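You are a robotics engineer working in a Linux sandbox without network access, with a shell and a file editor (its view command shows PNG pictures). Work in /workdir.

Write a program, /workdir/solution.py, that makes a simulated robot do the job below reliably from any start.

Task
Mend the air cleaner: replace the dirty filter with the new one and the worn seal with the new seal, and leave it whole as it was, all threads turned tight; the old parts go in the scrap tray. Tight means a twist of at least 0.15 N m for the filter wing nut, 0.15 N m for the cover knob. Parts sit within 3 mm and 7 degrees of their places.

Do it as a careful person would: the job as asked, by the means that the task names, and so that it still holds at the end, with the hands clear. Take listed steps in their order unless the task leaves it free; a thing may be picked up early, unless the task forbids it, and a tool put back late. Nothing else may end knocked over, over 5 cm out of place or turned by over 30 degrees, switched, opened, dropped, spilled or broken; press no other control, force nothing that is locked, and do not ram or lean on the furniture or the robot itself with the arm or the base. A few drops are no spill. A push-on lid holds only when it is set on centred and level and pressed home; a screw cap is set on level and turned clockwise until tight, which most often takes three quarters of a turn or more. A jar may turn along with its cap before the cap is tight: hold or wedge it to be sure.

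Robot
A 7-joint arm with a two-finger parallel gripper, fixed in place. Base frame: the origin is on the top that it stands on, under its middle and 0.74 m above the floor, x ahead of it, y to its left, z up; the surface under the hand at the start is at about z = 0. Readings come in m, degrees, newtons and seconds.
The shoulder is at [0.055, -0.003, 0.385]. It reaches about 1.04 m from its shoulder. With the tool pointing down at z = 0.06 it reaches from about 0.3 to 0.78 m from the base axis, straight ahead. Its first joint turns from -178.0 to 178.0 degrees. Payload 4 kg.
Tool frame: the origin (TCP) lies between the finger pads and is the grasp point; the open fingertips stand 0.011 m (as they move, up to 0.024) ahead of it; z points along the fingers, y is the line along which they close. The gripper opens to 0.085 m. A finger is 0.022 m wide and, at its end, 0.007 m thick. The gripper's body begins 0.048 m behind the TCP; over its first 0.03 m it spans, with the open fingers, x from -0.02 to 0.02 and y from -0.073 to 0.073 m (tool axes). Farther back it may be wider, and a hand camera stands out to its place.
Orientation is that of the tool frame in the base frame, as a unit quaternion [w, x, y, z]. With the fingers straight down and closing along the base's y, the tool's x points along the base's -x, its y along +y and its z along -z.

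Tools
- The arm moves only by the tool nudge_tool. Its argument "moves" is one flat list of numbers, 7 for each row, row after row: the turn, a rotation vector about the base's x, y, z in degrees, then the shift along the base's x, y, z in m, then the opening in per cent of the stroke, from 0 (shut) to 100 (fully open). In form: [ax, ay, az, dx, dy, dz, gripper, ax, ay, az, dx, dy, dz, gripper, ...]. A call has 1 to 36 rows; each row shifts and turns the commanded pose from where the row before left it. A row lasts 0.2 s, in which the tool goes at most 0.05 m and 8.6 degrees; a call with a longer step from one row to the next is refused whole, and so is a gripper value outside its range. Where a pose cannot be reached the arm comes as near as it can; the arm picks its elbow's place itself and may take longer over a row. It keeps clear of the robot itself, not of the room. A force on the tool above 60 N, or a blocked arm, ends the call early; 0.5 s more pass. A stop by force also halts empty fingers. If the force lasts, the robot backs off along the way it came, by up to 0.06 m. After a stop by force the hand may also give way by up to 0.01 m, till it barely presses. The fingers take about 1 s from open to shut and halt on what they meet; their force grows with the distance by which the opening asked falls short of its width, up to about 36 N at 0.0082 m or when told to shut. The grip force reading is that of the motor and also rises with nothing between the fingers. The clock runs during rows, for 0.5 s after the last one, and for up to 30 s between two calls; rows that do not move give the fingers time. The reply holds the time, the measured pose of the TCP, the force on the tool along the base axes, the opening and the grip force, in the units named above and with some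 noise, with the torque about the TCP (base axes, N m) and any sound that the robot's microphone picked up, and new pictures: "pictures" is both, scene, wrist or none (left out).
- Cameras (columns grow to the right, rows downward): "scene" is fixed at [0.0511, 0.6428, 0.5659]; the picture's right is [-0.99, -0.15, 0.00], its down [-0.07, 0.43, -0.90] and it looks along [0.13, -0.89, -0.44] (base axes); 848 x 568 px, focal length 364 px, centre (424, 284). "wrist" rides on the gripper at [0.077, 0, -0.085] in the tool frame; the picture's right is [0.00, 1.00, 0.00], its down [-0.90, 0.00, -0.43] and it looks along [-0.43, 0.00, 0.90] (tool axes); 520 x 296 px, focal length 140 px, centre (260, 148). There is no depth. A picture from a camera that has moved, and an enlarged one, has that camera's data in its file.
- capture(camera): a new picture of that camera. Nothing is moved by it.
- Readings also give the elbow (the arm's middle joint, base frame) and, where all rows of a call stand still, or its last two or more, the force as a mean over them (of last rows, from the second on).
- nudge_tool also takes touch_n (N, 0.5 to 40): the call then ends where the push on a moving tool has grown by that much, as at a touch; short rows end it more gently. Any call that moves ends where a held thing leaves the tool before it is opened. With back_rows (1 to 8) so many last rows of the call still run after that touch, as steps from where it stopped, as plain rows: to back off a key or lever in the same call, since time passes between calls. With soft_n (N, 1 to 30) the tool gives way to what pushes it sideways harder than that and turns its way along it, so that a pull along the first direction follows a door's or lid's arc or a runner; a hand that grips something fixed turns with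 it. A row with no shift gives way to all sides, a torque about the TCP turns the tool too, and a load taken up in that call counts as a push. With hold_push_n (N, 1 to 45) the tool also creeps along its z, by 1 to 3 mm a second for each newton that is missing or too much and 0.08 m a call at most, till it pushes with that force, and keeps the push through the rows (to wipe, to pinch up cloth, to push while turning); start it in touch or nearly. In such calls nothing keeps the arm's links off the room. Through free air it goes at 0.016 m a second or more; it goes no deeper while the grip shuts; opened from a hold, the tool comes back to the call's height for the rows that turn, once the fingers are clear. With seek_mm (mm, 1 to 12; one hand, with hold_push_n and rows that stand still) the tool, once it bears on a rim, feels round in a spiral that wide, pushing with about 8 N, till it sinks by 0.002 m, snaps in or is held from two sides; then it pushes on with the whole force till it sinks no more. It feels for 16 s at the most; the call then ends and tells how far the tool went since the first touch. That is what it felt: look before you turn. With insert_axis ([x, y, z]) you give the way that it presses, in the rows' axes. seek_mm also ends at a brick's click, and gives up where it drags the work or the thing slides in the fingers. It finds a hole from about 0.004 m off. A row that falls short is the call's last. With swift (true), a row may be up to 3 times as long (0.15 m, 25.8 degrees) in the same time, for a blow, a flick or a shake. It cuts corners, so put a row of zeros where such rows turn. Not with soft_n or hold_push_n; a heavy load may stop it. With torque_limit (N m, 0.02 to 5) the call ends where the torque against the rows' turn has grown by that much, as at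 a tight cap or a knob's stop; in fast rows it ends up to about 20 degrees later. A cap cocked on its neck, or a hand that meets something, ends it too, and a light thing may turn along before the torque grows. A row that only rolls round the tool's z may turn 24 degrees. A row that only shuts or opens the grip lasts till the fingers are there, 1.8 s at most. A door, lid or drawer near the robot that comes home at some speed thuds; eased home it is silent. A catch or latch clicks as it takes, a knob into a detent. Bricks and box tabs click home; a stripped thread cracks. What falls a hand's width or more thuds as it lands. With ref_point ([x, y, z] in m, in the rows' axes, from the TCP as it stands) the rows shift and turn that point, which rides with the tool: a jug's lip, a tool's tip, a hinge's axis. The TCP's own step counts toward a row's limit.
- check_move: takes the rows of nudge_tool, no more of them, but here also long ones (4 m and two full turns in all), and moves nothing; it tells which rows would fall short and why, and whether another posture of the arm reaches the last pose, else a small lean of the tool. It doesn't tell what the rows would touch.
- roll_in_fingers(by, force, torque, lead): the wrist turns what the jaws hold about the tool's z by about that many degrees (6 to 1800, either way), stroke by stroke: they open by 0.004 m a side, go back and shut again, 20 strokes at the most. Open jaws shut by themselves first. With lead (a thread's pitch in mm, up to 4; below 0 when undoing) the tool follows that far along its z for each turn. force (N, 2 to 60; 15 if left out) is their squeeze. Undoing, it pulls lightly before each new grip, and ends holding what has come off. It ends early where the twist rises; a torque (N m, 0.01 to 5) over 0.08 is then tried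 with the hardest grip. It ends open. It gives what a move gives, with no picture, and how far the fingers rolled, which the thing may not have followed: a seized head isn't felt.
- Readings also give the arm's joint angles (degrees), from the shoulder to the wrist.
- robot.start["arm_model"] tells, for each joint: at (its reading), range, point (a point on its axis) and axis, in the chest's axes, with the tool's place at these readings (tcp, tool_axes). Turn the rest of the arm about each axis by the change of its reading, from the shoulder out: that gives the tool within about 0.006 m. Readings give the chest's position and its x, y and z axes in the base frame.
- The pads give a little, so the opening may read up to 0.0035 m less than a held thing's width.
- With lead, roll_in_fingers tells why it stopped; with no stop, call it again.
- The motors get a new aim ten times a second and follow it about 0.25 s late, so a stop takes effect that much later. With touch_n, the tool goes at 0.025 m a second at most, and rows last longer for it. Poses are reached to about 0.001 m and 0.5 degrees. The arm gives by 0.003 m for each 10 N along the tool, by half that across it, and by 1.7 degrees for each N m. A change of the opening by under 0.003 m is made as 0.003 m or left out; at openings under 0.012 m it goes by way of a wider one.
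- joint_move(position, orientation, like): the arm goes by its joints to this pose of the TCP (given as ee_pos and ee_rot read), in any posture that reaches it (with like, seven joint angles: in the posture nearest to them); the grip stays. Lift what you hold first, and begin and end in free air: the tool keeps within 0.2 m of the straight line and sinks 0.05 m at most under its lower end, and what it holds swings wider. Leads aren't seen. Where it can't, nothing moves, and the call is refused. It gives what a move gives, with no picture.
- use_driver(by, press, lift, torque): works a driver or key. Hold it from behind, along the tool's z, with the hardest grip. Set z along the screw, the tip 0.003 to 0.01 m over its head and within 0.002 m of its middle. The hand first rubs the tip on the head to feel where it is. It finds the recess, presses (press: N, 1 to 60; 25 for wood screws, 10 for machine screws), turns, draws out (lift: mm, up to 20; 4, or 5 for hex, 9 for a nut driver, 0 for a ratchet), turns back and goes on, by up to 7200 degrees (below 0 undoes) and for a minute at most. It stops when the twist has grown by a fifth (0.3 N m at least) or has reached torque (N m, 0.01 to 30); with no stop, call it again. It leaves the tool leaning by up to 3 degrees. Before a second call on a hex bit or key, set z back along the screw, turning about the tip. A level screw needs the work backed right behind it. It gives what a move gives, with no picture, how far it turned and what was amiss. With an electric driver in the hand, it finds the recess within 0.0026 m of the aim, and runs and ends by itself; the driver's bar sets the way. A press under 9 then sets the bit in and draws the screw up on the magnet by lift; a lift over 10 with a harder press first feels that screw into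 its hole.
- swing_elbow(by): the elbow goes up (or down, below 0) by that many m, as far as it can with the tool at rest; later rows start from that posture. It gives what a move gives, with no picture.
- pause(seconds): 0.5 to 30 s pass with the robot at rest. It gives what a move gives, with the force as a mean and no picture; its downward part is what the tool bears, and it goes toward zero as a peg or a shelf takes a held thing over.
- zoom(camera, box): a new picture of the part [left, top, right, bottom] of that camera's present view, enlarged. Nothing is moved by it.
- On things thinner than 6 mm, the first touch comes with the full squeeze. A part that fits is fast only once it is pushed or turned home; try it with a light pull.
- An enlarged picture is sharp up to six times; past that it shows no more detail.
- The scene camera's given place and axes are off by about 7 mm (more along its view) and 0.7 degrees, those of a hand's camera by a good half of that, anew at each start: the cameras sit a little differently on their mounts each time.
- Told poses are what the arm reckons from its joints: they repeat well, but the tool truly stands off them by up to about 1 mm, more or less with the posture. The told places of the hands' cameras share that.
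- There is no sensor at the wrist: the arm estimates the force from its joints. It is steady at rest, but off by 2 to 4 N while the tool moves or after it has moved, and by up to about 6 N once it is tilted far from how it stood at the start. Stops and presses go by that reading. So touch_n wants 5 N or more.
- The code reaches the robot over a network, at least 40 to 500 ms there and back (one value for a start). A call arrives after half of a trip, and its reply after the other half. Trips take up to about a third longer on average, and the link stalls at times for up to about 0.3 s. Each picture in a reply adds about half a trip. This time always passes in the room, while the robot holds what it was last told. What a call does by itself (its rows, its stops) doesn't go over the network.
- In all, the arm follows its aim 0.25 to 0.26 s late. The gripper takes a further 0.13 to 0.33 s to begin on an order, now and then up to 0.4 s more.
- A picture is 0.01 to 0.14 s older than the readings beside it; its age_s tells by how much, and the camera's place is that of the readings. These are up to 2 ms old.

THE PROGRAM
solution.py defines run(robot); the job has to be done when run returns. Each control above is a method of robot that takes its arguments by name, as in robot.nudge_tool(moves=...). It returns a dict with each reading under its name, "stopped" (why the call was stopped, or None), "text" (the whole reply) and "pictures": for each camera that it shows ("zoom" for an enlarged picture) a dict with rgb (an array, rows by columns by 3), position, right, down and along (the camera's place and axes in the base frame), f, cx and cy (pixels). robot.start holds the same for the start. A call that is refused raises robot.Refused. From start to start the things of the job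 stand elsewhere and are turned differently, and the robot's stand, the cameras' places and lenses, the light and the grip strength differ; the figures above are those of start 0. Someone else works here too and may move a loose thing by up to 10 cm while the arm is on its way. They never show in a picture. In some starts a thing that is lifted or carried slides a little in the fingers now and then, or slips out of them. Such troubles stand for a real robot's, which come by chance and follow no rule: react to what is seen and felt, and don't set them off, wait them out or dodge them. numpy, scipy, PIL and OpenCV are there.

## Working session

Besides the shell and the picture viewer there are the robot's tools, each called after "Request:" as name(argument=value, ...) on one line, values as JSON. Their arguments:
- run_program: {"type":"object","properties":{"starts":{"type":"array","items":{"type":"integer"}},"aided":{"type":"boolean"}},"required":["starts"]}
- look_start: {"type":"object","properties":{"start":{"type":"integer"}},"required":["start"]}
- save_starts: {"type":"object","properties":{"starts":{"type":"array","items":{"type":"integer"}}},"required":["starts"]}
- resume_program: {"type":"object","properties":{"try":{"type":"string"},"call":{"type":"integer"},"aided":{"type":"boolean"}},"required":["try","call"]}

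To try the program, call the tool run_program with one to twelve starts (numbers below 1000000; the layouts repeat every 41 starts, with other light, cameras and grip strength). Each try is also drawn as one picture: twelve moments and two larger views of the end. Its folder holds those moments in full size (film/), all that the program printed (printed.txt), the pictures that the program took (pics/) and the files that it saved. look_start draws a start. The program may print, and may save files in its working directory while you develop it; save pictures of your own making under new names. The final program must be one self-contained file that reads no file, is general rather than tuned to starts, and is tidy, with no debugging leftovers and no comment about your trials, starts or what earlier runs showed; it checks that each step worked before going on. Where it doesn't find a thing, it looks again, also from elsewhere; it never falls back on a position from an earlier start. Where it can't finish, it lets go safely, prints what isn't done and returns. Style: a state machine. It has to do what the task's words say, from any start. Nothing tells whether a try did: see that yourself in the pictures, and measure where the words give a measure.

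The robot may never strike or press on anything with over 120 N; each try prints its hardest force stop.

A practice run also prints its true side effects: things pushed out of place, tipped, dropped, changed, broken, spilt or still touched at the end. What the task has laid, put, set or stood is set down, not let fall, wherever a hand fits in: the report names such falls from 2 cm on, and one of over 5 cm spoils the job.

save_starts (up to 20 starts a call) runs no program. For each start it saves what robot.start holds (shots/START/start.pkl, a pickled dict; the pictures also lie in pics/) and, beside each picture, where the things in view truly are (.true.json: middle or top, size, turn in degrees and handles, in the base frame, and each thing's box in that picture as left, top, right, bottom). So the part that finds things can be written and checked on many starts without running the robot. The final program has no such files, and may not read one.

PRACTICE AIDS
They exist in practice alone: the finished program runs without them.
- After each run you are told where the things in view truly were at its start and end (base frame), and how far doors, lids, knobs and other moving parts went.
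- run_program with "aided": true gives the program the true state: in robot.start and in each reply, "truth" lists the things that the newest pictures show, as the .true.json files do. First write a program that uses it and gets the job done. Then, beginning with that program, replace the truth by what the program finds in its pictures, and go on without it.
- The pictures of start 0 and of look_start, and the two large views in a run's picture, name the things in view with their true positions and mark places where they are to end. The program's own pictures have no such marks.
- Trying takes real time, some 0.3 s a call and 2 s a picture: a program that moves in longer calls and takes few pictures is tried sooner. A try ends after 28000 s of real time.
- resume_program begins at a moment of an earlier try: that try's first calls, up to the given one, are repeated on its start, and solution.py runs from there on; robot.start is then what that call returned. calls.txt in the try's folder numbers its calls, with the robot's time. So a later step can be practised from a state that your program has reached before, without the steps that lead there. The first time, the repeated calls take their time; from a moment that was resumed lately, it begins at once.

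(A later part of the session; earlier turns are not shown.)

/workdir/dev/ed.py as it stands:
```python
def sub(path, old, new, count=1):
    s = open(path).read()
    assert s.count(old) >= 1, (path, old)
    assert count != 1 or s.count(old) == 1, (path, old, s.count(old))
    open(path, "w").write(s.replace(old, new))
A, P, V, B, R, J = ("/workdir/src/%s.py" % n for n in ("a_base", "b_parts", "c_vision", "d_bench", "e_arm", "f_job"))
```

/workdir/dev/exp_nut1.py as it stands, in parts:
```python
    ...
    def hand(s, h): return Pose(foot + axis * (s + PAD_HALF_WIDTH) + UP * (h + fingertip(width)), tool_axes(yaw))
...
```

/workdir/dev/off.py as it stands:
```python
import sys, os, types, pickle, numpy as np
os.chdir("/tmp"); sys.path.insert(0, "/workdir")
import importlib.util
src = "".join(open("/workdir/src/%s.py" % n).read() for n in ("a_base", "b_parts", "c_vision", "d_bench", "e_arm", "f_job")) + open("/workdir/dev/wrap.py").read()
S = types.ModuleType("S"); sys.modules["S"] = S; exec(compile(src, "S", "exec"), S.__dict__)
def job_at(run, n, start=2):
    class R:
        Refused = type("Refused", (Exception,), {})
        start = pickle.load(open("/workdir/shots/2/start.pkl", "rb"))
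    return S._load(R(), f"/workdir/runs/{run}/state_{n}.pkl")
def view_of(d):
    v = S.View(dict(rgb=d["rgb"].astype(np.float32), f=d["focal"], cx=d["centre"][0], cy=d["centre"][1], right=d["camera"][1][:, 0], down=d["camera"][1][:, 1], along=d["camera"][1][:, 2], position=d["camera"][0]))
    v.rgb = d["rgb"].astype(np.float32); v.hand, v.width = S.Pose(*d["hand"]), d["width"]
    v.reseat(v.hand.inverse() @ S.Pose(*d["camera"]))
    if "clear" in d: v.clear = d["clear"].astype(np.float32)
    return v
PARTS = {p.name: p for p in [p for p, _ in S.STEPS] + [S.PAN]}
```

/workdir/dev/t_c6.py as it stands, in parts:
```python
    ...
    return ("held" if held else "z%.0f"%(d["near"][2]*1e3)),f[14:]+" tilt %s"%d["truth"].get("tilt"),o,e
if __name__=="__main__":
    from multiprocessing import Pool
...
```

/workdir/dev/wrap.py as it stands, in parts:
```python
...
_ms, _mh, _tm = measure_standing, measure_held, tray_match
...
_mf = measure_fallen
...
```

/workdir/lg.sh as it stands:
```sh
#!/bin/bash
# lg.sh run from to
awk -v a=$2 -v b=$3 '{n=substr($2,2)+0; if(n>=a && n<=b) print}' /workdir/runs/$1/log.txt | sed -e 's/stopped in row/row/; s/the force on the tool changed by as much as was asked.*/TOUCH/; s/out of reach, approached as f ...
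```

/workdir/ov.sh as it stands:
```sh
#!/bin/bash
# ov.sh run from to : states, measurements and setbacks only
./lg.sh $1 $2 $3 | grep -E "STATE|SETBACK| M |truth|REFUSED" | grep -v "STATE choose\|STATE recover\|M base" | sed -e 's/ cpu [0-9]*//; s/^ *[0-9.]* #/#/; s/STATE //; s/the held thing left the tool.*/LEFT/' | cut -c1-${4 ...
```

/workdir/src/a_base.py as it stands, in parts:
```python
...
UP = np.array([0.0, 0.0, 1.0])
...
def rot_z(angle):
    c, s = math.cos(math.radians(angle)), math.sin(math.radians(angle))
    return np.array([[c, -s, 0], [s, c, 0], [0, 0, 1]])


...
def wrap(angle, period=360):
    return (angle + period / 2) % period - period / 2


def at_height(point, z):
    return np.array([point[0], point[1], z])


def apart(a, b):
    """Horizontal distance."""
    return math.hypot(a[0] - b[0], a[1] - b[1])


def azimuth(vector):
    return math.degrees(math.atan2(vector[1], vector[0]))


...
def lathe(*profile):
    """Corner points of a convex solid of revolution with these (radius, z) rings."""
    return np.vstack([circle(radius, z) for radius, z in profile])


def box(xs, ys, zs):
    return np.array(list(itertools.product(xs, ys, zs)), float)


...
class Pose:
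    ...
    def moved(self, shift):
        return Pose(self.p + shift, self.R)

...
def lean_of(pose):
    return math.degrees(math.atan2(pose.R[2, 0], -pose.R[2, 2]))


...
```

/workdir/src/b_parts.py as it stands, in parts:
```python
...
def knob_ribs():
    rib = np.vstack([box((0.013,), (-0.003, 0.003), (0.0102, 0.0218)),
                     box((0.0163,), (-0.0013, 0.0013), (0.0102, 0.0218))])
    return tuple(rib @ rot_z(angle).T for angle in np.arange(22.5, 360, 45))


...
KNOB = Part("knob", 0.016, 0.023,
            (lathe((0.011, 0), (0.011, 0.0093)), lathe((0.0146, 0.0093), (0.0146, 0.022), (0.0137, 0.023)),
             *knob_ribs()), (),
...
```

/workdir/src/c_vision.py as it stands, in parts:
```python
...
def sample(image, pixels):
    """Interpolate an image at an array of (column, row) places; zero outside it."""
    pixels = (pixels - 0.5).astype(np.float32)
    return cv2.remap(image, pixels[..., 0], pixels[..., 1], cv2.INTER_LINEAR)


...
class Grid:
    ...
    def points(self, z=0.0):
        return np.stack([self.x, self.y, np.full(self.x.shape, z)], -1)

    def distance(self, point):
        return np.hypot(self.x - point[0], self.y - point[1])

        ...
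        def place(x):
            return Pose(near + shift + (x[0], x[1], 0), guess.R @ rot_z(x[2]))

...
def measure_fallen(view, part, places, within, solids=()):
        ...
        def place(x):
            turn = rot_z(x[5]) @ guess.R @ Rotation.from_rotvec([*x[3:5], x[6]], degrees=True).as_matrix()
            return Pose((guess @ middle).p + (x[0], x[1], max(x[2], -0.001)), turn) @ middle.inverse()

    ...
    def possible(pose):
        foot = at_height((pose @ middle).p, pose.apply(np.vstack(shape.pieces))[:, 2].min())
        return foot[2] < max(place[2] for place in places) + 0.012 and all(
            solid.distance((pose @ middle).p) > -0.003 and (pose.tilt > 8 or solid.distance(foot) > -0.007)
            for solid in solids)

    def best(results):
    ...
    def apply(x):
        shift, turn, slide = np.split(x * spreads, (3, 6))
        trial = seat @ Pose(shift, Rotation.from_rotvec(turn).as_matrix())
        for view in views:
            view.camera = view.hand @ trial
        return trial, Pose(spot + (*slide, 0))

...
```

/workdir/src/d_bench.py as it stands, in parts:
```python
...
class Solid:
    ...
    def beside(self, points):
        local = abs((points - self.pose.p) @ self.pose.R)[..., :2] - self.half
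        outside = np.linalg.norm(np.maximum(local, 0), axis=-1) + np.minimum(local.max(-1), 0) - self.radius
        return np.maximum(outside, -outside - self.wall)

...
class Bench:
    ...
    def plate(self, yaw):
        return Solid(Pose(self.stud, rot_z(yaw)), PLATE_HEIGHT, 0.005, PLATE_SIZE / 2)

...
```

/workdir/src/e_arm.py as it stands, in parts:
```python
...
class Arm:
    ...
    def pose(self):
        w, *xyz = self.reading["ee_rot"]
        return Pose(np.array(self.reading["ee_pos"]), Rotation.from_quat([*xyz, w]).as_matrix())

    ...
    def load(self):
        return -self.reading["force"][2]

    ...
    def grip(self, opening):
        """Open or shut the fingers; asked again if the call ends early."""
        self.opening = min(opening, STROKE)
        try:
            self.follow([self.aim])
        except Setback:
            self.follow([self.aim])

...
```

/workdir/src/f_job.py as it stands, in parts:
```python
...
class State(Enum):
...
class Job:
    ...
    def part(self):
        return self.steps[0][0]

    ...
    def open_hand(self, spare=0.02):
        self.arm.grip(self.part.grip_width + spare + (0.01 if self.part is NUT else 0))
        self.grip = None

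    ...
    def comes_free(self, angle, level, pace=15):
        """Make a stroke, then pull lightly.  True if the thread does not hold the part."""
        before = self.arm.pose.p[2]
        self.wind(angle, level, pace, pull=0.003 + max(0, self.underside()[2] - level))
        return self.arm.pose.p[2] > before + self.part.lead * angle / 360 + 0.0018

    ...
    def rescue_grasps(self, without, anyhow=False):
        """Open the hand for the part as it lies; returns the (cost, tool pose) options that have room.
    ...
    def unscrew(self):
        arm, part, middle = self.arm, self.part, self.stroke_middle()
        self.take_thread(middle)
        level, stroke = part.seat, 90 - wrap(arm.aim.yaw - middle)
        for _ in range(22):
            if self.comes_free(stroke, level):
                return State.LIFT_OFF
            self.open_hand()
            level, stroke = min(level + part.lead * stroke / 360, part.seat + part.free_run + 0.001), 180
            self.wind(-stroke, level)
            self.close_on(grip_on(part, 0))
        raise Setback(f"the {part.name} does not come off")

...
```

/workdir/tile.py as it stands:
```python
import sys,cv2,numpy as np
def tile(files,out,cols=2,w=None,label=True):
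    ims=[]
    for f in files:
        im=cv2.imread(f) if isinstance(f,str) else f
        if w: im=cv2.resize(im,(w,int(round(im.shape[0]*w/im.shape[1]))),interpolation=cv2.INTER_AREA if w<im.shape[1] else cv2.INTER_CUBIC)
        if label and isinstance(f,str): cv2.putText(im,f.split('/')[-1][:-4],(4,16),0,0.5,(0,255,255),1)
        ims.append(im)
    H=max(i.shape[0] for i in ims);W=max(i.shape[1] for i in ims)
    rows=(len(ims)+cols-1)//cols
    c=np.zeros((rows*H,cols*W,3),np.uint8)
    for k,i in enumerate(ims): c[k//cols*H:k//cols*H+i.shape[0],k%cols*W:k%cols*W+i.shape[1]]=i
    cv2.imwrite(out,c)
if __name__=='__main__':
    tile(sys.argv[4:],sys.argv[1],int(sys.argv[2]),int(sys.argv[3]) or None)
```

```bash
cd /workdir; ./lg.sh 048_start203 196 234 | grep -v "STATE choose" | cut -c1-150; for r in 063_start248 063_start250 063_start254 063_start256 046_start86 046_start87 045_start4; do echo $r; ./ov.sh $r 0 2000 110 | grep -A9 -B0 "SETBACK \(lift_off\|unscrew\)" | grep -v "look_ahead\|M cover\|M tray" | head -9; done
```

```text
 393.9 #196 n 1 [512.6 -195.7 120.3] yaw 67.0 lean -0.1 F [0.8, -1.6, 0.3] T -0.11 w 49.6 ff 0 j -21 24 40 69 
 397.2 #197 n 13 [512.7 -196.1 120.6] yaw -113.7 lean -0.4 F [0.0, -1.5, -1.0] T -0.04 w 49.6 ff 0 j 26 -29 42 -65 
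 398.8 #198 n 1 [512.5 -195.9 120.4] yaw -113.7 lean -0.5 F [-0.7, -1.0, -1.0] T 0.0 w 17.6 ff 37 j 26 -29 42 -65 
 402.6 #199 n 16 [512.8 -195.5 120.8] yaw 67.0 lean -0.1 F [2.3, 1.7, -6.4] T -0.01 w 17.2 ff 38 j -22 26 40 68 
 404.4 #200 n 1 [512.8 -195.5 120.8] yaw 67.2 lean -0.1 F [0.5, -0.5, -0.6] T -0.03 w 49.6 ff 0 j -22 26 40 68 
 407.6 #201 n 13 [512.9 -196.6 120.6] yaw -113.7 lean -0.1 F [-0.1, -0.6, -0.7] T 0.01 w 49.6 ff 0 j 25 -28 41 -66 
 409.3 #202 n 1 [512.5 -196.1 120.6] yaw -113.5 lean -0.1 F [-0.2, -0.2, -0.4] T -0.03 w 17.6 ff 38 j 25 -28 41 -66 
 413.1 #203 n 16 [512.6 -195.3 121.1] yaw 66.5 lean -0.1 F [2.8, 0.5, -6.8] T -0.06 w 17.6 ff 37 j -21 25 40 69 
 414.9 #204 n 1 [512.6 -195.3 121.1] yaw 66.6 lean -0.1 F [0.9, -1.5, -0.9] T -0.05 w 49.6 ff 0 j -21 25 40 69 
 418.2 #205 n 13 [512.9 -195.8 121.2] yaw -113.7 lean -0.4 F [0.4, -1.4, -0.6] T -0.02 w 49.6 ff 0 j 25 -29 41 -65 
 419.8 #206 n 1 [512.7 -195.5 121.8] yaw -113.8 lean -0.4 F [-0.4, -0.9, -0.5] T -0.08 w 17.6 ff 38 j 25 -29 42 -65 
 423.6 #207 n 16 [513.2 -196.1 125.1] yaw 66.4 lean -0.2 F [0.7, -1.4, -0.9] T -0.08 w 17.6 ff 38 j -22 25 41 68 
 423.6 #207 STATE lift_off wing nut cpu 7
 425.5 #208 n 15 {'tn': 8} [511.3 -195.7 129.8] yaw 65.2 lean -0.2 F [-0.6, -1.8, -2.0] T -0.3 w 5.2 ff 37 j -22 25 42 67 row 5: the held thing left t
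 425.5 #208 text time: 425.5 | ee_pos: [0.5113, -0.1957, 0.1298] | ee_rot: [0.0, 0.842, 0.539, -0.002] | force: [-0.6, -1.8, -2.0] | torque: [0.29, 0.
 427.1 #209 . pause 0 {'seconds': 1} [511.3 -195.7 129.8] yaw 65.4 lean -0.2 F [0.2, -2.1, -1.2] T -0.24 w 5.6 ff 36 j -22 25 42 67 
 428.7 #210 n 13 {'tn': 8} [511.4 -195.6 129.8] yaw 66.7 lean -0.2 F [-2.7, -1.1, -3.0] T -0.37 w 6.0 ff 37 j -22 25 42 68 row 5: TOUCH
 430.2 #211 n 13 {'tn': 8} [512.7 -196.3 129.5] yaw 67.0 lean -0.2 F [0.7, -1.4, -3.3] T -0.17 w 5.6 ff 37 j -22 25 42 69 row 5: TOUCH
 431.8 #212 n 13 {'tn': 8} [512.6 -196.1 129.6] yaw 66.9 lean -0.2 F [-0.3, -1.3, -1.3] T -0.16 w 5.6 ff 37 j -22 25 42 69 row 4: TOUCH
 433.3 #213 n 4 {'tn': 6} [512.4 -196.1 129.5] yaw 66.7 lean -0.0 F [-0.2, -1.3, -0.8] T -0.15 w 5.2 ff 37 j -22 25 41 68 row 4: TOUCH
 434.9 #214 n 5 {'tn': 6} [512.5 -196.1 129.5] yaw 66.2 lean -0.1 F [0.1, -1.3, -0.4] T -0.04 w 5.2 ff 36 j -22 25 41 68 row 5: TOUCH
 434.9 #214 SETBACK lift_off Setback the wing nut catches on the stud
 434.9 #215 truth [0.513, -0.196, 0.104] 0 [0.095, 0.112] stud [ 0.5129 -0.1957 0. ]
 434.9 #215 STATE recover wing nut cpu 7
 436.8 #216 n 1 [512.4 -196.3 129.5] yaw 66.1 lean 0.4 F [0.0, -0.9, -1.0] T -0.06 w 58.8 ff 0 j -23 25 41 68 
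 438.5 #217 n 5 [513.5 -196.3 184.9] yaw 66.2 lean 0.4 F [0.5, -0.6, -1.5] T -0.14 w 58.8 ff 0 j -25 22 49 71 
 438.5 #217 STATE find wing nut cpu 7
 438.5 #218 P [459.9 -168.3 184.3] rel -1 lean 0 cost 0.00
 442.0 #219 n 14 [460.1 -168.6 184.5] yaw -23.2 lean 0.5 F [0.8, -2.4, 0.1] T -0.14 w 58.8 ff 0 j -1 0 39 0 
 443.3 #220 n 3 [460.1 -168.7 184.2] yaw -23.1 lean 0.5 F [0.8, -2.6, 0.1] T -0.13 w 58.8 ff 0 j -1 0 39 0 
 443.3 #221 M wing nut [511.7 -196.0 88.0] d[-1.1 -0.3] yaw 62 sure 0.57 TRUE [1.3 -0.0 7.5] tilt 0
 443.3 #221 M wing nut [512.3 -195.8 95.0] d[-0.6 -0.1] yaw 62 sure 0.80 TRUE [0.7 -0.2 0.5] tilt 0
 443.3 #221 STATE look_ahead wing nut cpu 7
 443.3 #222 P [295.6 -281.3 184.3] rel -1 lean 0 cost 0.00
 446.1 #223 n 8 [296.2 -281.0 184.4] yaw -50.8 lean 0.2 F [1.6, -0.5, 0.1] T -0.1 w 58.8 ff 0 j 5 -5 32 5 
 447.3 #224 n 3 [296.3 -281.0 184.4] yaw -50.7 lean 0.2 F [1.6, -0.3, 0.0] T -0.1 w 58.8 ff 0 j 5 -5 33 4 
 447.3 #225 STATE unscrew wing nut cpu 7
 448.8 #226 n 1 [296.0 -282.3 184.2] yaw -50.7 lean 0.2 F [0.9, -0.4, 0.0] T -0.14 w 48.8 ff 0 j 5 -5 33 5 
 448.8 #227 P [459.9 -168.3 186.3] rel -1 lean 0 cost 0.00
 450.2 #228 n 3 [295.9 -281.9 185.5] yaw -50.7 lean 0.2 F [0.8, -0.6, -0.5] T -0.11 w 48.8 ff 0 j 5 -5 33 5 
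 452.4 #229 n 8 [460.6 -168.3 186.6] yaw -23.3 lean 0.4 F [-0.2, -1.2, -0.3] T -0.11 w 48.8 ff 0 j 0 0 39 0 
 453.6 #230 n 3 [460.0 -169.1 185.5] yaw -23.4 lean 0.1 F [0.3, -1.2, 0.0] T -0.15 w 48.8 ff 0 j 0 0 39 0 
 453.6 #231 M base [513.0 -196.0 0.0] d[0.1 -0.3] yaw 0 sure 0.96 TRUE [-0.0 0.0 0.5] tilt 0
 453.6 #231 M wing nut [511.7 -195.8 88.0] d[-1.3 0.2] yaw 62 sure 0.63 TRUE [1.3 -0.2 7.5] tilt 0
 453.6 #231 M wing nut [512.3 -195.7 95.0] d[-0.7 0.4] yaw 62 sure 0.71 TRUE [0.7 -0.3 0.5] tilt 0
 455.2 #232 n 3 [459.9 -169.0 186.8] yaw -23.4 lean 0.1 F [0.1, -1.9, -0.4] T -0.14 w 48.8 ff 0 j 0 0 40 0 
 458.7 #233 n 14 [512.8 -196.3 190.1] yaw 61.7 lean 0.1 F [0.3, -0.9, -0.5] T -0.04 w 48.8 ff 0 j -24 21 49 67 
 460.9 #234 n 8 [512.9 -196.3 138.1] yaw 61.6 lean 0.1 F [0.6, -1.0, -0.2] T -0.04 w 48.8 ff 0 j -22 23 42 65 
063_start248
063_start250
#106 SETBACK lift_off Setback the fingers have lost their hold
#107 truth [0.444, -0.382, 0.145] 0 [0.134, 0.157] stud [ 0.444 -0.3824 0. ]
#108 find knob
#112 M knob [444.0 -383.2 128.0] d[-0.0 -0.8] yaw 15 sure 0.35 TRUE [0.0 1.2 5.5] tilt 0
#112 M knob [443.7 -382.8 134.5] d[-0.3 -0.5] yaw 16 sure 0.97 TRUE [0.3 0.8 -1.0] tilt 0
#117 unscrew knob
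#123 M knob [443.9 -383.0 128.0] d[0.4 -0.6] yaw 15 sure 0.35 TRUE [0.1 1.0 5.5] tilt 0
#123 M knob [443.6 -382.5 134.5] d[0.1 -0.2] yaw 16 sure 0.97 TRUE [0.4 0.5 -1.0] tilt 0
063_start254
063_start256
#161 SETBACK lift_off Setback the fingers have lost their hold
#162 truth [0.563, -0.239, 0.079] 0 [0.03, 0.128] stud [ 0.5623 -0.2381 0. ]
#163 find cover
#171 lift_off cover
#184 set_down cover
#190 M held cover d[0.0 -0.2 0.9] pitch 0.0 sure 0.66 TRUE [-0.1 -0.6 1.2] tilt 0
--
#316 SETBACK lift_off Setback the worn seal is not to be seen on the cleaner
#317 truth [0.562, -0.238, 0.035] 0 [0.03, 0.04] stud [ 0.5624 -0.2385 0. ]
046_start86
046_start87
#104 SETBACK lift_off Setback FORCED DROP: LEFT
#105 truth [0.544, -0.29, 0.145] 0 [0.134, 0.157] stud [ 0.5437 -0.2897 0. ]
#106 find knob
#110 M knob [543.8 -291.0 128.0] d[0.1 -1.3] yaw 15 sure 0.39 TRUE [0.2 1.0 5.5] tilt 0
#110 M knob [544.0 -290.3 134.5] d[0.4 -0.6] yaw 17 sure 0.96 TRUE [-0.0 0.3 -1.0] tilt 0
#114 unscrew knob
#120 M knob [544.1 -290.6 128.0] d[0.2 -1.1] yaw 15 sure 0.37 TRUE [-0.1 0.6 5.5] tilt 0
#120 M knob [544.1 -289.9 134.5] d[0.2 -0.3] yaw 17 sure 0.86 TRUE [-0.1 -0.1 -1.0] tilt 0
045_start4
#282 SETBACK lift_off Setback FORCED DROP: LEFT
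#283 truth [0.444, -0.382, 0.104] 0 [0.095, 0.112] stud [ 0.4436 -0.3823 0. ]
#284 find wing nut
#287 M wing nut [443.3 -382.7 88.0] d[-0.3 -0.3] yaw 25 sure 0.72 TRUE [0.7 0.7 7.5] tilt 0
#287 M wing nut [443.5 -382.7 95.0] d[-0.1 -0.4] yaw 25 sure 0.80 TRUE [0.5 0.7 0.5] tilt 0
#287 unscrew wing nut
#291 M wing nut [443.0 -382.8 88.0] d[-0.3 0.1] yaw 26 sure 0.71 TRUE [1.0 0.8 7.5] tilt 0
#291 M wing nut [443.3 -382.8 95.0] d[-0.0 0.0] yaw 26 sure 0.77 TRUE [0.7 0.8 0.5] tilt 0
#296 lift_off wing nut
```

```bash
cd /workdir/dev; cat > p24.py <<'E'
from ed import *
sub(V, '''        foot = at_height((pose @ middle).p, pose.apply(np.vstack(shape.pieces))[:, 2].min())
        return foot[2] < max(place[2] for place in places) + 0.012 and all(
            solid.distance((pose @ middle).p) > -0.003 and (pose.tilt > 8 or solid.distance(foot) > -0.007)
            for solid in solids)
''', '''        points = pose.apply(np.vstack(shape.pieces))
        foot = points[points[:, 2] < points[:, 2].min() + 0.0005].mean(0)
        return foot[2] < max(place[2] for place in places) + 0.012 and all(
            solid.distance((pose @ middle).p) > -0.003 and solid.distance(foot) > -0.007 for solid in solids)
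''')
sub(J, '''        level, stroke = part.seat, 90 - wrap(arm.aim.yaw - middle)
        for _ in range(22):
            if self.comes_free(stroke, level):
                return State.LIFT_OFF
            self.open_hand()
            level, stroke = min(level + part.lead * stroke / 360, part.seat + part.free_run + 0.001), 180
''', '''        level, stroke, end = part.seat, 90 - wrap(arm.aim.yaw - middle), part.seat + part.free_run
        for count in range(22):
            if (count == 0 and self.setbacks and self.comes_free(0, level)) or self.comes_free(stroke, level):
                if level < end - 0.003:    # it was loose already, so it sits that much deeper in the fingers
                    self.grip = self.grip.moved(UP * (level - end))
                return State.LIFT_OFF
            self.open_hand()
            level, stroke = min(level + part.lead * stroke / 360, end + 0.001), 180
''')
E
python p24.py; cat > t_k.py <<'E'
from off import *
import glob
job=job_at("063_start255",221); b=job.bench; part=S.KNOB
print("plate",b.plate_yaw,b.stud,b.plate(b.plate_yaw).beside(np.array([.465,.169,0])))
solids=[s for s in b.solids((part,)) if s.radius>part.radius]+[b.plate(b.plate_yaw)]
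job.arm.grip=lambda o: setattr(job.arm,"opening",o)
for f in sorted(glob.glob("/workdir/runs/063_start255/fallen_2*.pkl"))[:5]:
    d=pickle.load(open(f,"rb")); pose,sure=S._mf(view_of(d),part,d["places"],.025,solids)
    b.loose[part]=pose
    o=job.rescue_grasps((part,)); o2=job.rescue_grasps((part,),True)
    print(f[-14:],pose.apply(S.UP*.0115),pose.tilt,S.azimuth(pose.R[:,2]),sure,[round(c,1) for c,_ in sorted(o,key=lambda x:x[0])[:3]],[(round(c,1),round(h.yaw),round(S.lean_of(h))) for c,h in sorted(o2,key=lambda x:x[0])[:3]])
E
python t_k.py; cd ..; python tile.py view/a.jpg 3 500 runs/063_start255/m0215_*.jpg runs/063_start255/m0221_*.jpg runs/063_start255/m0240_*.jpg
```

```text
plate 93 [0.4578 0.2379 0.    ] -0.0157928017189593
fallen_200.pkl [0.4634 0.1698 0.0228] 67.0001121194932 -13.204894858837275 0.43859649122807015 [] [(np.float64(2.6), 98, 15), (np.float64(2.7), 98, 30), (np.float64(2.9), -82, -20)]
fallen_215.pkl [0.465  0.1693 0.0228] 67.00004275209022 -17.56359399984337 0.5 [] [(np.float64(2.4), 97, 15), (np.float64(2.7), 97, 30), (np.float64(2.8), -83, -20)]
fallen_221.pkl [0.4607 0.1708 0.0236] 90.00000666288406 -20.558578775189762 0.5306122448979592 [] [(np.float64(3.7), -82, -20), (np.float64(4.2), -82, -35), (np.float64(4.5), 98, 45)]
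fallen_236.pkl [0.4651 0.1699 0.0228] 67.00007700294398 -15.665984371091332 0.5652173913043478 [] [(np.float64(2.6), 97, 15), (np.float64(2.8), 97, 30), (np.float64(3.0), -83, -20)]
fallen_240.pkl [0.4635 0.1702 0.0228] 67.00026845897106 -13.832985823534662 0.5454545454545454 [] [(np.float64(2.6), 98, 15), (np.float64(2.8), 98, 30), (np.float64(3.0), -82, -20)]
```

View /workdir/view/a.jpg

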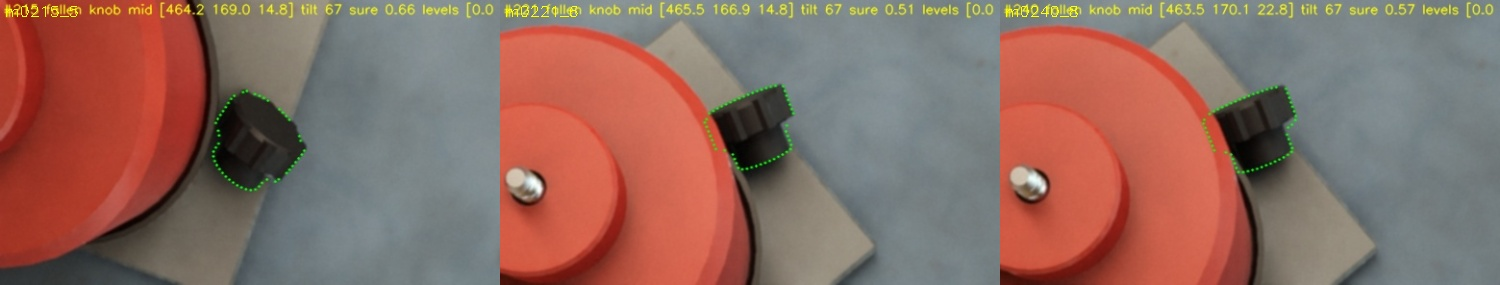

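```bash
cd /workdir/dev; cat > t_k2.py <<'E'
from off import *
import glob, dataclasses
from scipy.optimize import least_squares
L=S.lathe
def knob(rb0,rb1,zb,rc,rr,rz0,rz1):
    rib=np.vstack([S.box((0.013,),(-0.003,0.003),(rz0,rz1)),S.box((rr,),(-0.0013,0.0013),(rz0,rz1))])
    return dataclasses.replace(S.KNOB,pieces=(L((rb0,0),(rb1,zb)),L((rc,zb),(rc,0.022),(rc-.0009,0.023)),*[rib@S.rot_z(a).T for a in np.arange(22.5,360,45)]))
B=(.011,.011,.0093,.0146,.0163,.0102,.0218)
def var(**k):
    d=dict(zip("rb0 rb1 zb rc rr rz0 rz1".split(),B)); d.update(k); return knob(**d)
VAR=[var(),var(rb0=.010,rb1=.010),var(rb0=.0095,rb1=.011),var(rb0=.009,rb1=.009),var(rb0=.010,rb1=.010,zb=.0105,rz0=.011)]
def one(f):
    d=pickle.load(open(f,"rb")); t=d["truth"]
    if d["part"]!="knob" or not t or not 50<(t.get("tilt") or 0)<100 or S.apart(t["centre"],d["places"][0])>.02: return None
    v=view_of(d); o=[]
    lvl=0.008 if t["centre"][2]>.018 else 0
    for p in VAR:
        pose,sure=S._mf(v,p,[S.at_height(d["places"][0],lvl)],.025)
        o.append((sure,pose.tilt,(pose.apply(S.UP*.0115)-t["centre"])[2]*1e3))
    return f[14:],t["tilt"],t["centre"][2],o
if __name__=="__main__":
    from multiprocessing import Pool
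    fs=sorted(glob.glob("/workdir/runs/*/fallen_*.pkl"))
    with Pool(2) as p: r=[x for x in p.map(one,fs,5) if x]
    for x in r: print(x[0],x[1],x[2]," | ".join("%.2f %3.0f %4.1f"%o for o in x[3]))
    print(np.mean([[o[0] for o in x[3]] for x in r],0))
E
time python t_k2.py
```

```text
045_start1/fallen_620.pkl 69 0.013 0.53  67  1.8 | 0.83  67  1.8 | 0.79  67  1.8 | 0.72  67  1.8 | 0.72  67  1.5
045_start23/fallen_146.pkl 65 0.013 0.71  67  1.8 | 0.84  67  1.8 | 0.76  67  1.8 | 0.72  67  1.8 | 0.90  67  1.5
045_start27/fallen_106.pkl 68 0.013 0.54  67  1.8 | 0.69  67  1.8 | 0.78  67  1.8 | 0.77  67  1.8 | 0.73  67  1.5
045_start35/fallen_545.pkl 67 0.013 0.48  67  1.8 | 0.88  67  1.8 | 0.73  67  1.8 | 0.66  67  1.8 | 0.79  67  1.5
045_start37/fallen_649.pkl 67 0.013 0.55  67  1.8 | 0.68  67  1.8 | 0.73  67  1.8 | 0.60  67  1.8 | 0.78  67  1.5
045_start37/fallen_687.pkl 67 0.013 0.57  67  1.8 | 0.64  67  1.8 | 0.78  67  1.8 | 0.68  67  1.8 | 0.77  67  1.5
045_start37/fallen_754.pkl 67 0.013 0.56  67  1.8 | 0.70  67  1.8 | 0.80  67  1.8 | 0.68  67  1.8 | 0.87  67  1.5
045_start4/fallen_135.pkl 65 0.013 0.73  67  1.8 | 0.74  67  1.8 | 0.67  67  1.8 | 0.60  67  1.8 | 0.84  67  1.5
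045_start40/fallen_788.pkl 90 0.015 0.62  90  0.6 | 0.86  90  0.6 | 0.83  90  0.6 | 0.68  90  0.6 | 0.81  90  0.6
046_start82/fallen_580.pkl 68 0.013 0.52  67  1.8 | 0.78  67  1.8 | 0.88  67  1.8 | 0.73  67  1.8 | 0.73  67  1.5
046_start83/fallen_756.pkl 69 0.013 0.55  67  1.8 | 0.83  67  1.8 | 0.76  67  1.8 | 0.68  67  1.8 | 1.00  67  1.5
046_start89/fallen_570.pkl 67 0.013 0.53  67  1.8 | 0.60  67  1.8 | 0.71  67  1.8 | 0.61  67  1.8 | 0.68  67  1.5
048_start200/fallen_158.pkl 67 0.013 0.61  67  1.8 | 0.70  67  1.8 | 0.76  67  1.8 | 0.56  67  1.8 | 0.81  67  1.5
048_start200/fallen_163.pkl 67 0.013 0.52  90  2.6 | 0.65  67  1.8 | 0.57  67  1.8 | 0.58  90  2.6 | 0.74  67  1.5
054_start228/fallen_1376.pkl 67 0.013 0.56  67  1.8 | 0.73  67  1.8 | 0.70  67  1.8 | 0.62  67  1.8 | 0.84  67  1.5
054_start228/fallen_1380.pkl 67 0.013 0.66  90  2.6 | 0.57  90  2.6 | 0.55  90  2.6 | 0.48  90  2.6 | 0.52  90  2.6
054_start228/fallen_1480.pkl 90 0.015 0.64  90  0.6 | 0.88  90  0.6 | 0.82  90  0.6 | 0.70  90  0.6 | 0.96  90  0.6
054_start228/fallen_1484.pkl 90 0.015 0.57  90  0.6 | 0.85  90  0.6 | 0.89  90  0.6 | 0.72  90  0.6 | 0.93  90  0.6
054_start228/fallen_1569.pkl 90 0.015 0.67  90  0.6 | 0.78  90  0.6 | 0.76  90  0.6 | 0.39  90  0.6 | 0.95  90  0.6
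054_start228/fallen_1574.pkl 90 0.015 0.70  90  0.6 | 0.81  90  0.6 | 0.75  90  0.6 | 0.68  90  0.6 | 0.83  90  0.6
063_start246/fallen_707.pkl 67 0.013 0.57  67  1.8 | 0.74  67  1.8 | 0.80  67  1.8 | 0.66  67  1.8 | 0.75  67  1.5
063_start246/fallen_712.pkl 67 0.013 0.62  67  1.8 | 0.86  67  1.8 | 0.69  67  1.8 | 0.62  67  1.8 | 0.86  67  1.5
063_start251/fallen_179.pkl 68 0.013 0.58  67  1.8 | 0.69  67  1.8 | 0.81  67  1.8 | 0.62  67  1.8 | 0.77  67  1.5
063_start251/fallen_184.pkl 68 0.013 0.55  90  2.6 | 0.77  67  1.8 | 0.85  67  1.8 | 0.79  67  1.8 | 0.79  67  1.5
063_start253/fallen_570.pkl 68 0.013 0.63  67  1.8 | 0.69  67  1.8 | 0.76  67  1.8 | 0.71  67  1.8 | 0.76  67  1.5
063_start253/fallen_575.pkl 68 0.013 0.73  78  0.8 | 0.91  67  1.8 | 0.78  67  1.8 | 0.71  67  1.8 | 0.83  67  1.5
063_start255/fallen_122.pkl 67 0.021 0.49  67  1.8 | 0.78  67  1.8 | 0.68  67  1.8 | 0.71  67  1.8 | 0.91  67  1.5
063_start255/fallen_126.pkl 67 0.021 0.43  67  1.8 | 0.69  67  1.8 | 0.56  67  1.8 | 0.46  90  2.6 | 0.61  67  1.5
063_start255/fallen_130.pkl 67 0.021 0.57  90  2.6 | 0.65  67  1.8 | 0.76  67  1.8 | 0.81  67  1.8 | 0.69  67  1.5
063_start255/fallen_144.pkl 67 0.021 0.55  67  1.8 | 0.80  67  1.8 | 0.74  67  1.8 | 0.69  67  1.8 | 0.94  67  1.5
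063_start255/fallen_147.pkl 67 0.021 0.49  67  1.8 | 0.64  67  1.8 | 0.60  67  1.8 | 0.40  90  2.6 | 0.64  67  1.5
063_start255/fallen_161.pkl 67 0.021 0.54  67  1.8 | 0.81  67  1.8 | 0.77  67  1.8 | 0.69  67  1.8 | 0.87  67  1.5
063_start255/fallen_165.pkl 67 0.021 0.44  67  1.8 | 0.66  67  1.8 | 0.55  67  1.8 | 0.29  90  2.6 | 0.67  67  1.5
063_start255/fallen_179.pkl 67 0.021 0.53  67  1.8 | 0.77  67  1.8 | 0.77  67  1.8 | 0.62  67  1.8 | 0.82  67  1.5
063_start255/fallen_182.pkl 67 0.021 0.50  90  2.6 | 0.57  67  1.8 | 0.57  67  1.8 | 0.37  90  2.6 | 0.64  67  1.5
063_start255/fallen_196.pkl 67 0.021 0.50  67  1.8 | 0.83  67  1.8 | 0.74  67  1.8 | 0.68  67  1.8 | 0.64  67  1.5
063_start255/fallen_200.pkl 67 0.021 0.44  67  1.8 | 0.71  67  1.8 | 0.56  67  1.8 | 0.38  90  2.6 | 0.65  67  1.5
063_start255/fallen_215.pkl 67 0.021 0.50  67  1.8 | 0.79  67  1.8 | 0.69  67  1.8 | 0.62  67  1.8 | 0.85  67  1.5
063_start255/fallen_221.pkl 67 0.021 0.53  90  2.6 | 0.59  67  1.8 | 0.53  67  1.8 | 0.54  90  2.6 | 0.63  67  1.5
063_start255/fallen_236.pkl 67 0.021 0.57  67  1.8 | 0.63  67  1.8 | 0.82  67  1.8 | 0.67  67  1.8 | 0.85  67  1.5
063_start255/fallen_240.pkl 67 0.021 0.55  67  1.8 | 0.60  67  1.8 | 0.56  67  1.8 | 0.44  90  2.6 | 0.69  67  1.5
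063_start255/fallen_243.pkl 67 0.021 0.55  67  1.8 | 0.65  67  1.8 | 0.78  67  1.8 | 0.74  67  1.8 | 0.66  90  2.6
063_start255/fallen_257.pkl 67 0.021 0.58  67  1.8 | 0.59  67  1.8 | 0.71  67  1.8 | 0.68  67  1.8 | 0.88  67  1.5
063_start255/fallen_261.pkl 67 0.021 0.54  67  1.8 | 0.74  67  1.8 | 0.56  67  1.8 | 0.36  90  2.6 | 0.64  67  1.5
063_start255/fallen_277.pkl 67 0.021 0.50  67  1.8 | 0.79  67  1.8 | 0.66  67  1.8 | 0.62  67  1.8 | 0.67  67  1.5
063_start255/fallen_281.pkl 67 0.021 0.52  67  1.8 | 0.54  67  1.8 | 0.53  67  1.8 | 0.41  90  2.6 | 0.58  67  1.5
063_start255/fallen_296.pkl 67 0.021 0.47  67  1.8 | 0.81  67  1.8 | 0.74  67  1.8 | 0.63  67  1.8 | 0.88  67  1.5
063_start255/fallen_301.pkl 67 0.021 0.57  67  1.8 | 0.71  67  1.8 | 0.65  67  1.8 | 0.44  90  2.6 | 0.65  67  1.5
063_start255/fallen_305.pkl 67 0.021 0.55  90  2.6 | 0.66  90  2.6 | 0.62  90  2.6 | 0.69  67  1.8 | 0.78  67  1.5
063_start255/fallen_319.pkl 67 0.021 0.55  67  1.8 | 0.81  67  1.8 | 0.73  67  1.8 | 0.70  67  1.8 | 0.84  67  1.5
063_start255/fallen_322.pkl 67 0.021 0.50  67  1.8 | 0.67  67  1.8 | 0.51  67  1.8 | 0.43  67  1.8 | 0.69  67  1.5
063_start255/fallen_336.pkl 67 0.021 0.51  67  1.8 | 0.57  67  1.8 | 0.70  67  1.8 | 0.65  67  1.8 | 0.85  67  1.5
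063_start255/fallen_341.pkl 67 0.021 0.47  67  1.8 | 0.62  67  1.8 | 0.59  67  1.8 | 0.42  90  2.6 | 0.57  67  1.5
[0.5548 0.7247 0.7048 0.6065 0.7689]
real	5m26.330s
user	9m22.302s
sys	0m31.831s
```

```bash
cd /workdir/dev; cat > t_k3.py <<'E'
from off import *
import glob, dataclasses
from t_k2 import VAR
def one(f):
    d=pickle.load(open(f,"rb"))
    if d["part"]!="knob" or not d["truth"] or "centre" not in d["truth"]: return None
    t=np.array(d["truth"]["centre"]); held="held_" in f
    if not held and (abs(t[2]-.0115-d["near"][2])>.003 or S.apart(t,d["near"])>d["within"]): return None
    o=[];e=[]; v=view_of(d)
    for p in (VAR[0],VAR[4]):
        if held: pose,sure=S._mh(v,p,S.Pose(*d["expected"]),d["fresh"]); pose=v.hand@pose
        else: pose,sure=S._ms(v,p,d["near"],d["within"])
        o.append(sure); e.append(np.linalg.norm(pose.apply(S.UP*.0115)-t)*1e3)
    return ("held" if held else "z%.0f"%(d["near"][2]*1e3)),f[14:],o,e
if __name__=="__main__":
    from multiprocessing import Pool
    with Pool(2) as p: r=[x for x in p.map(one,sorted(glob.glob("/workdir/runs/*/stand_*.pkl")+glob.glob("/workdir/runs/*/held_*.pkl")),20) if x]
    for k in sorted({x[0] for x in r}):
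        a=np.array([x[2] for x in r if x[0]==k]); e=np.array([x[3] for x in r if x[0]==k]); print(k,len(a))
        for j in range(a.shape[1]): print("   ",j,np.percentile(a[:,j],[0,3,10,25,50,100]).round(2),"err",np.percentile(e[:,j],[25,50,75,90,97]).round(1))
E
time python t_k3.py
```

```text
held 173
    0 [0.   0.39 0.43 0.52 0.64 0.96] err [0.8 1.  1.4 1.7 2.1]
    1 [0.   0.69 0.73 0.82 0.89 1.  ] err [0.7 1.  1.5 1.7 2.1]
z0 105
    0 [0.   0.89 0.92 0.95 0.97 1.  ] err [0.7 0.9 1.1 1.4 2. ]
    1 [0.   0.89 0.91 0.94 0.95 1.  ] err [0.7 0.8 1.  1.3 1.8]
z128 106
    0 [0.83 0.85 0.91 0.93 0.95 1.  ] err [0.6 0.8 1.  1.2 1.7]
    1 [0.81 0.87 0.91 0.93 0.95 1.  ] err [0.6 0.8 1.  1.2 1.7]
z134 10
    0 [0.94 0.94 0.95 0.96 0.97 1.  ] err [1.  1.1 1.3 1.5 1.7]
    1 [0.93 0.93 0.94 0.95 0.97 1.  ] err [1.  1.1 1.3 1.5 1.7]
real	1m30.045s
user	2m45.718s
sys	0m6.278s
```

```bash
cd /workdir/dev; cat > p25.py <<'E'
from ed import *
sub(P, '''box((0.013,), (-0.003, 0.003), (0.0102, 0.0218))''', '''box((0.013,), (-0.003, 0.003), (0.011, 0.0218))''')
sub(P, '''box((0.0163,), (-0.0013, 0.0013), (0.0102, 0.0218))''', '''box((0.0163,), (-0.0013, 0.0013), (0.011, 0.0218))''')
sub(P, '''(lathe((0.011, 0), (0.011, 0.0093)), lathe((0.0146, 0.0093),''', '''(lathe((0.010, 0), (0.010, 0.0105)), lathe((0.0146, 0.0105),''')
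E
python p25.py; cd ..; python - <<'E'
import glob,pickle,re,cv2,numpy as np,random,sys
sys.path.insert(0,"/workdir")
from tile import tile
random.seed(1)
fs=[]
for kind,k in (("stand",4),("held",3),("fallen",5)):
    c=[]
    for f in sorted(glob.glob("runs/0[456]*/%s_*.pkl"%kind)):
        if random.random()<.5: continue
        d=pickle.load(open(f,"rb"))
        if d["part"]!="wing nut" or not d["truth"] or "centre" not in d["truth"]: continue
        if kind=="stand" and (abs(d["truth"]["centre"][2]-.0085-d["near"][2])>.003 or np.hypot(*(np.array(d["truth"]["centre"])-d["near"])[:2])>.01): continue
        if kind=="fallen" and (np.hypot(*(np.array(d["truth"]["centre"])-d["places"][0])[:2])>.01 or (d["truth"].get("tilt") or 0)<60): continue
        c.append(f)
    fs+=random.sample(c,k)
ims=[]
for f in fs:
    p=re.findall(r"\d+",f.split("/")[-1]); g=glob.glob(f.rsplit("/",1)[0]+"/m%04d_%s.jpg"%(int(p[0]),p[1] if len(p)>1 else "*"))
    im=cv2.imread(sorted(g)[-1]); m=(im[20:,:,1]>200)&(im[20:,:,2]<90); ys,xs=np.nonzero(m); y,x=int(ys.mean())+20,int(xs.mean())
    im=cv2.copyMakeBorder(im,100,100,100,100,0)[y:y+200,x:x+200]; ims.append(cv2.resize(im,(400,400),interpolation=cv2.INTER_CUBIC))
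cv2.imwrite("view/a.jpg",np.vstack([np.hstack(ims[i:i+4]) for i in (0,4,8)]))
E
```

```text
(no output)
```

View /workdir/view/a.jpg

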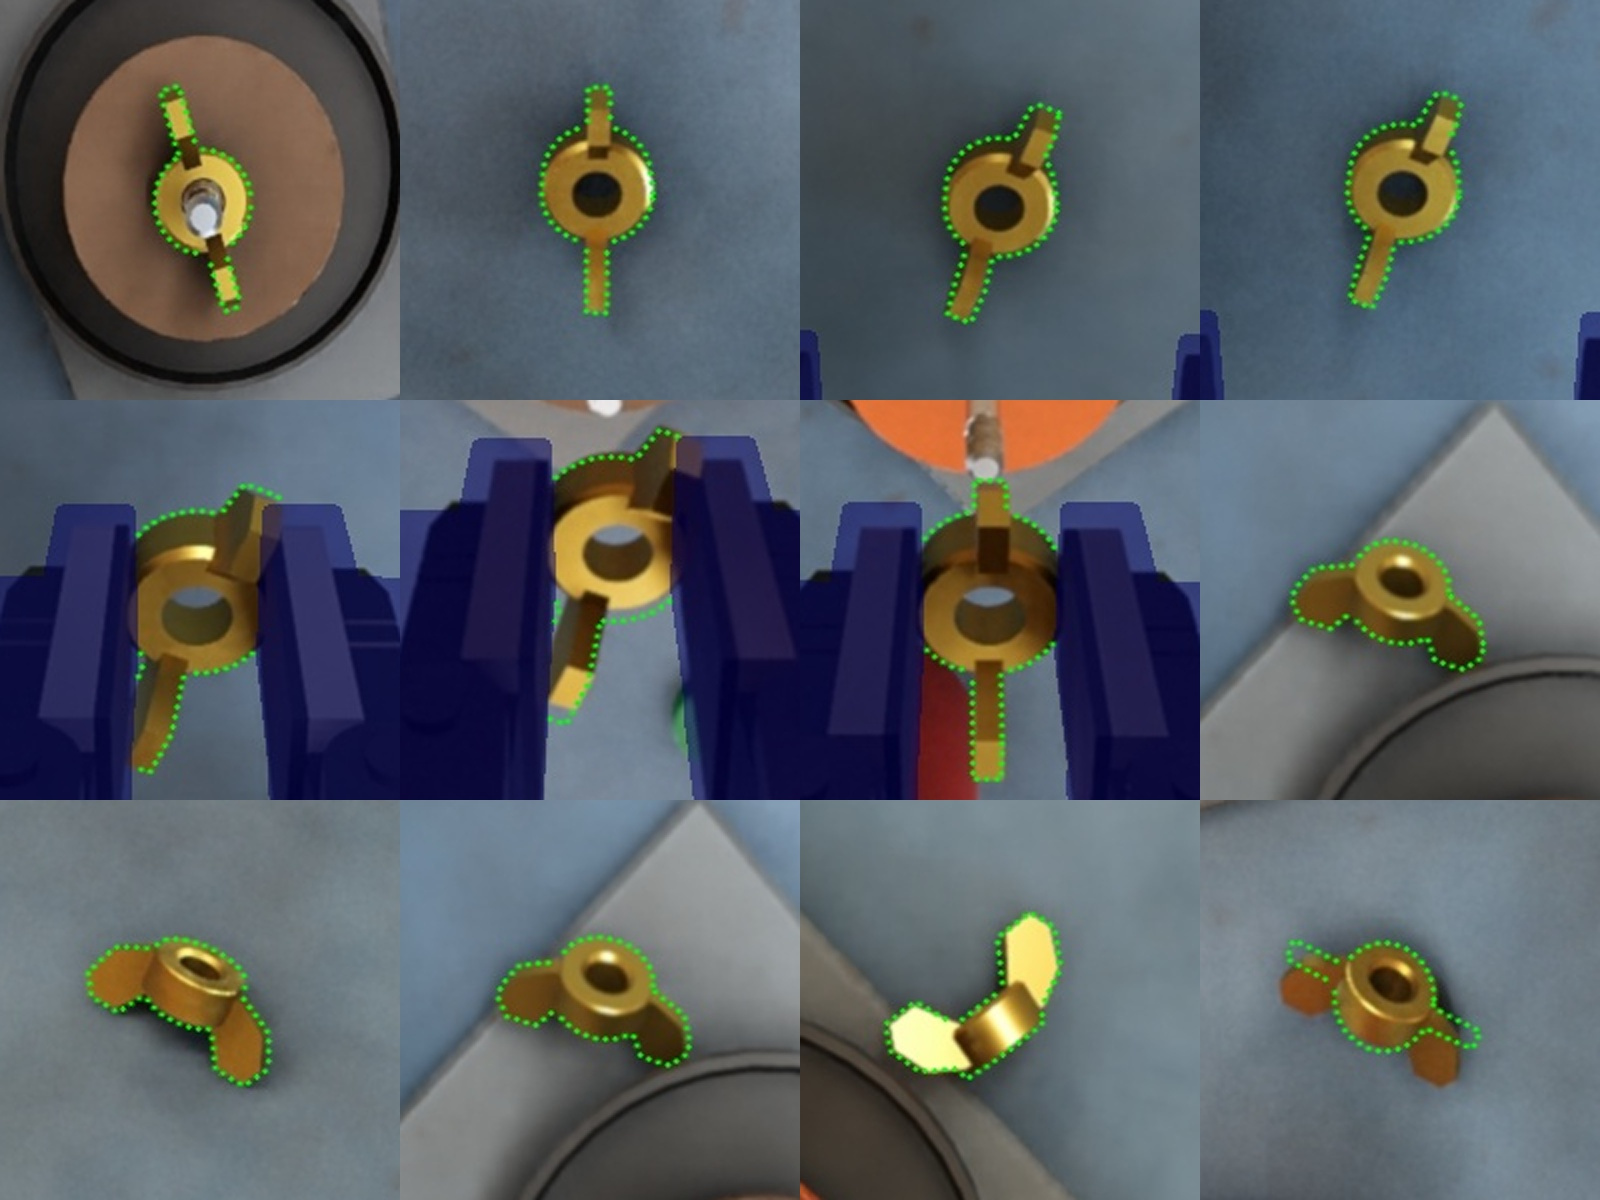

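```bash
cd /workdir && cp -r src dev/src_v8 && cat build.sh && wc -l src/*.py && ls runs | tail -15
```

```text
#!/bin/bash
# build.sh final | build.sh dev [resume-pickle]
cd /workdir
cat src/a_base.py src/b_parts.py src/c_vision.py src/d_bench.py src/e_arm.py src/f_job.py > solution.py
if [ "$1" != final ]; then cat dev/wrap.py >> solution.py; echo "RESUME = '$2'" >> solution.py; fi
python -m pyflakes solution.py 2>/dev/null | head; python -c "import ast;ast.parse(open('solution.py').read())"; wc -l solution.py
  149 src/a_base.py
  131 src/b_parts.py
  430 src/c_vision.py
  219 src/d_bench.py
  229 src/e_arm.py
  897 src/f_job.py
 2055 total
060_start309
060_start310
060_start311
061_start305
062_start305
063_start246
063_start247
063_start248
063_start249
063_start250
063_start251
063_start253
063_start254
063_start255
063_start256
```

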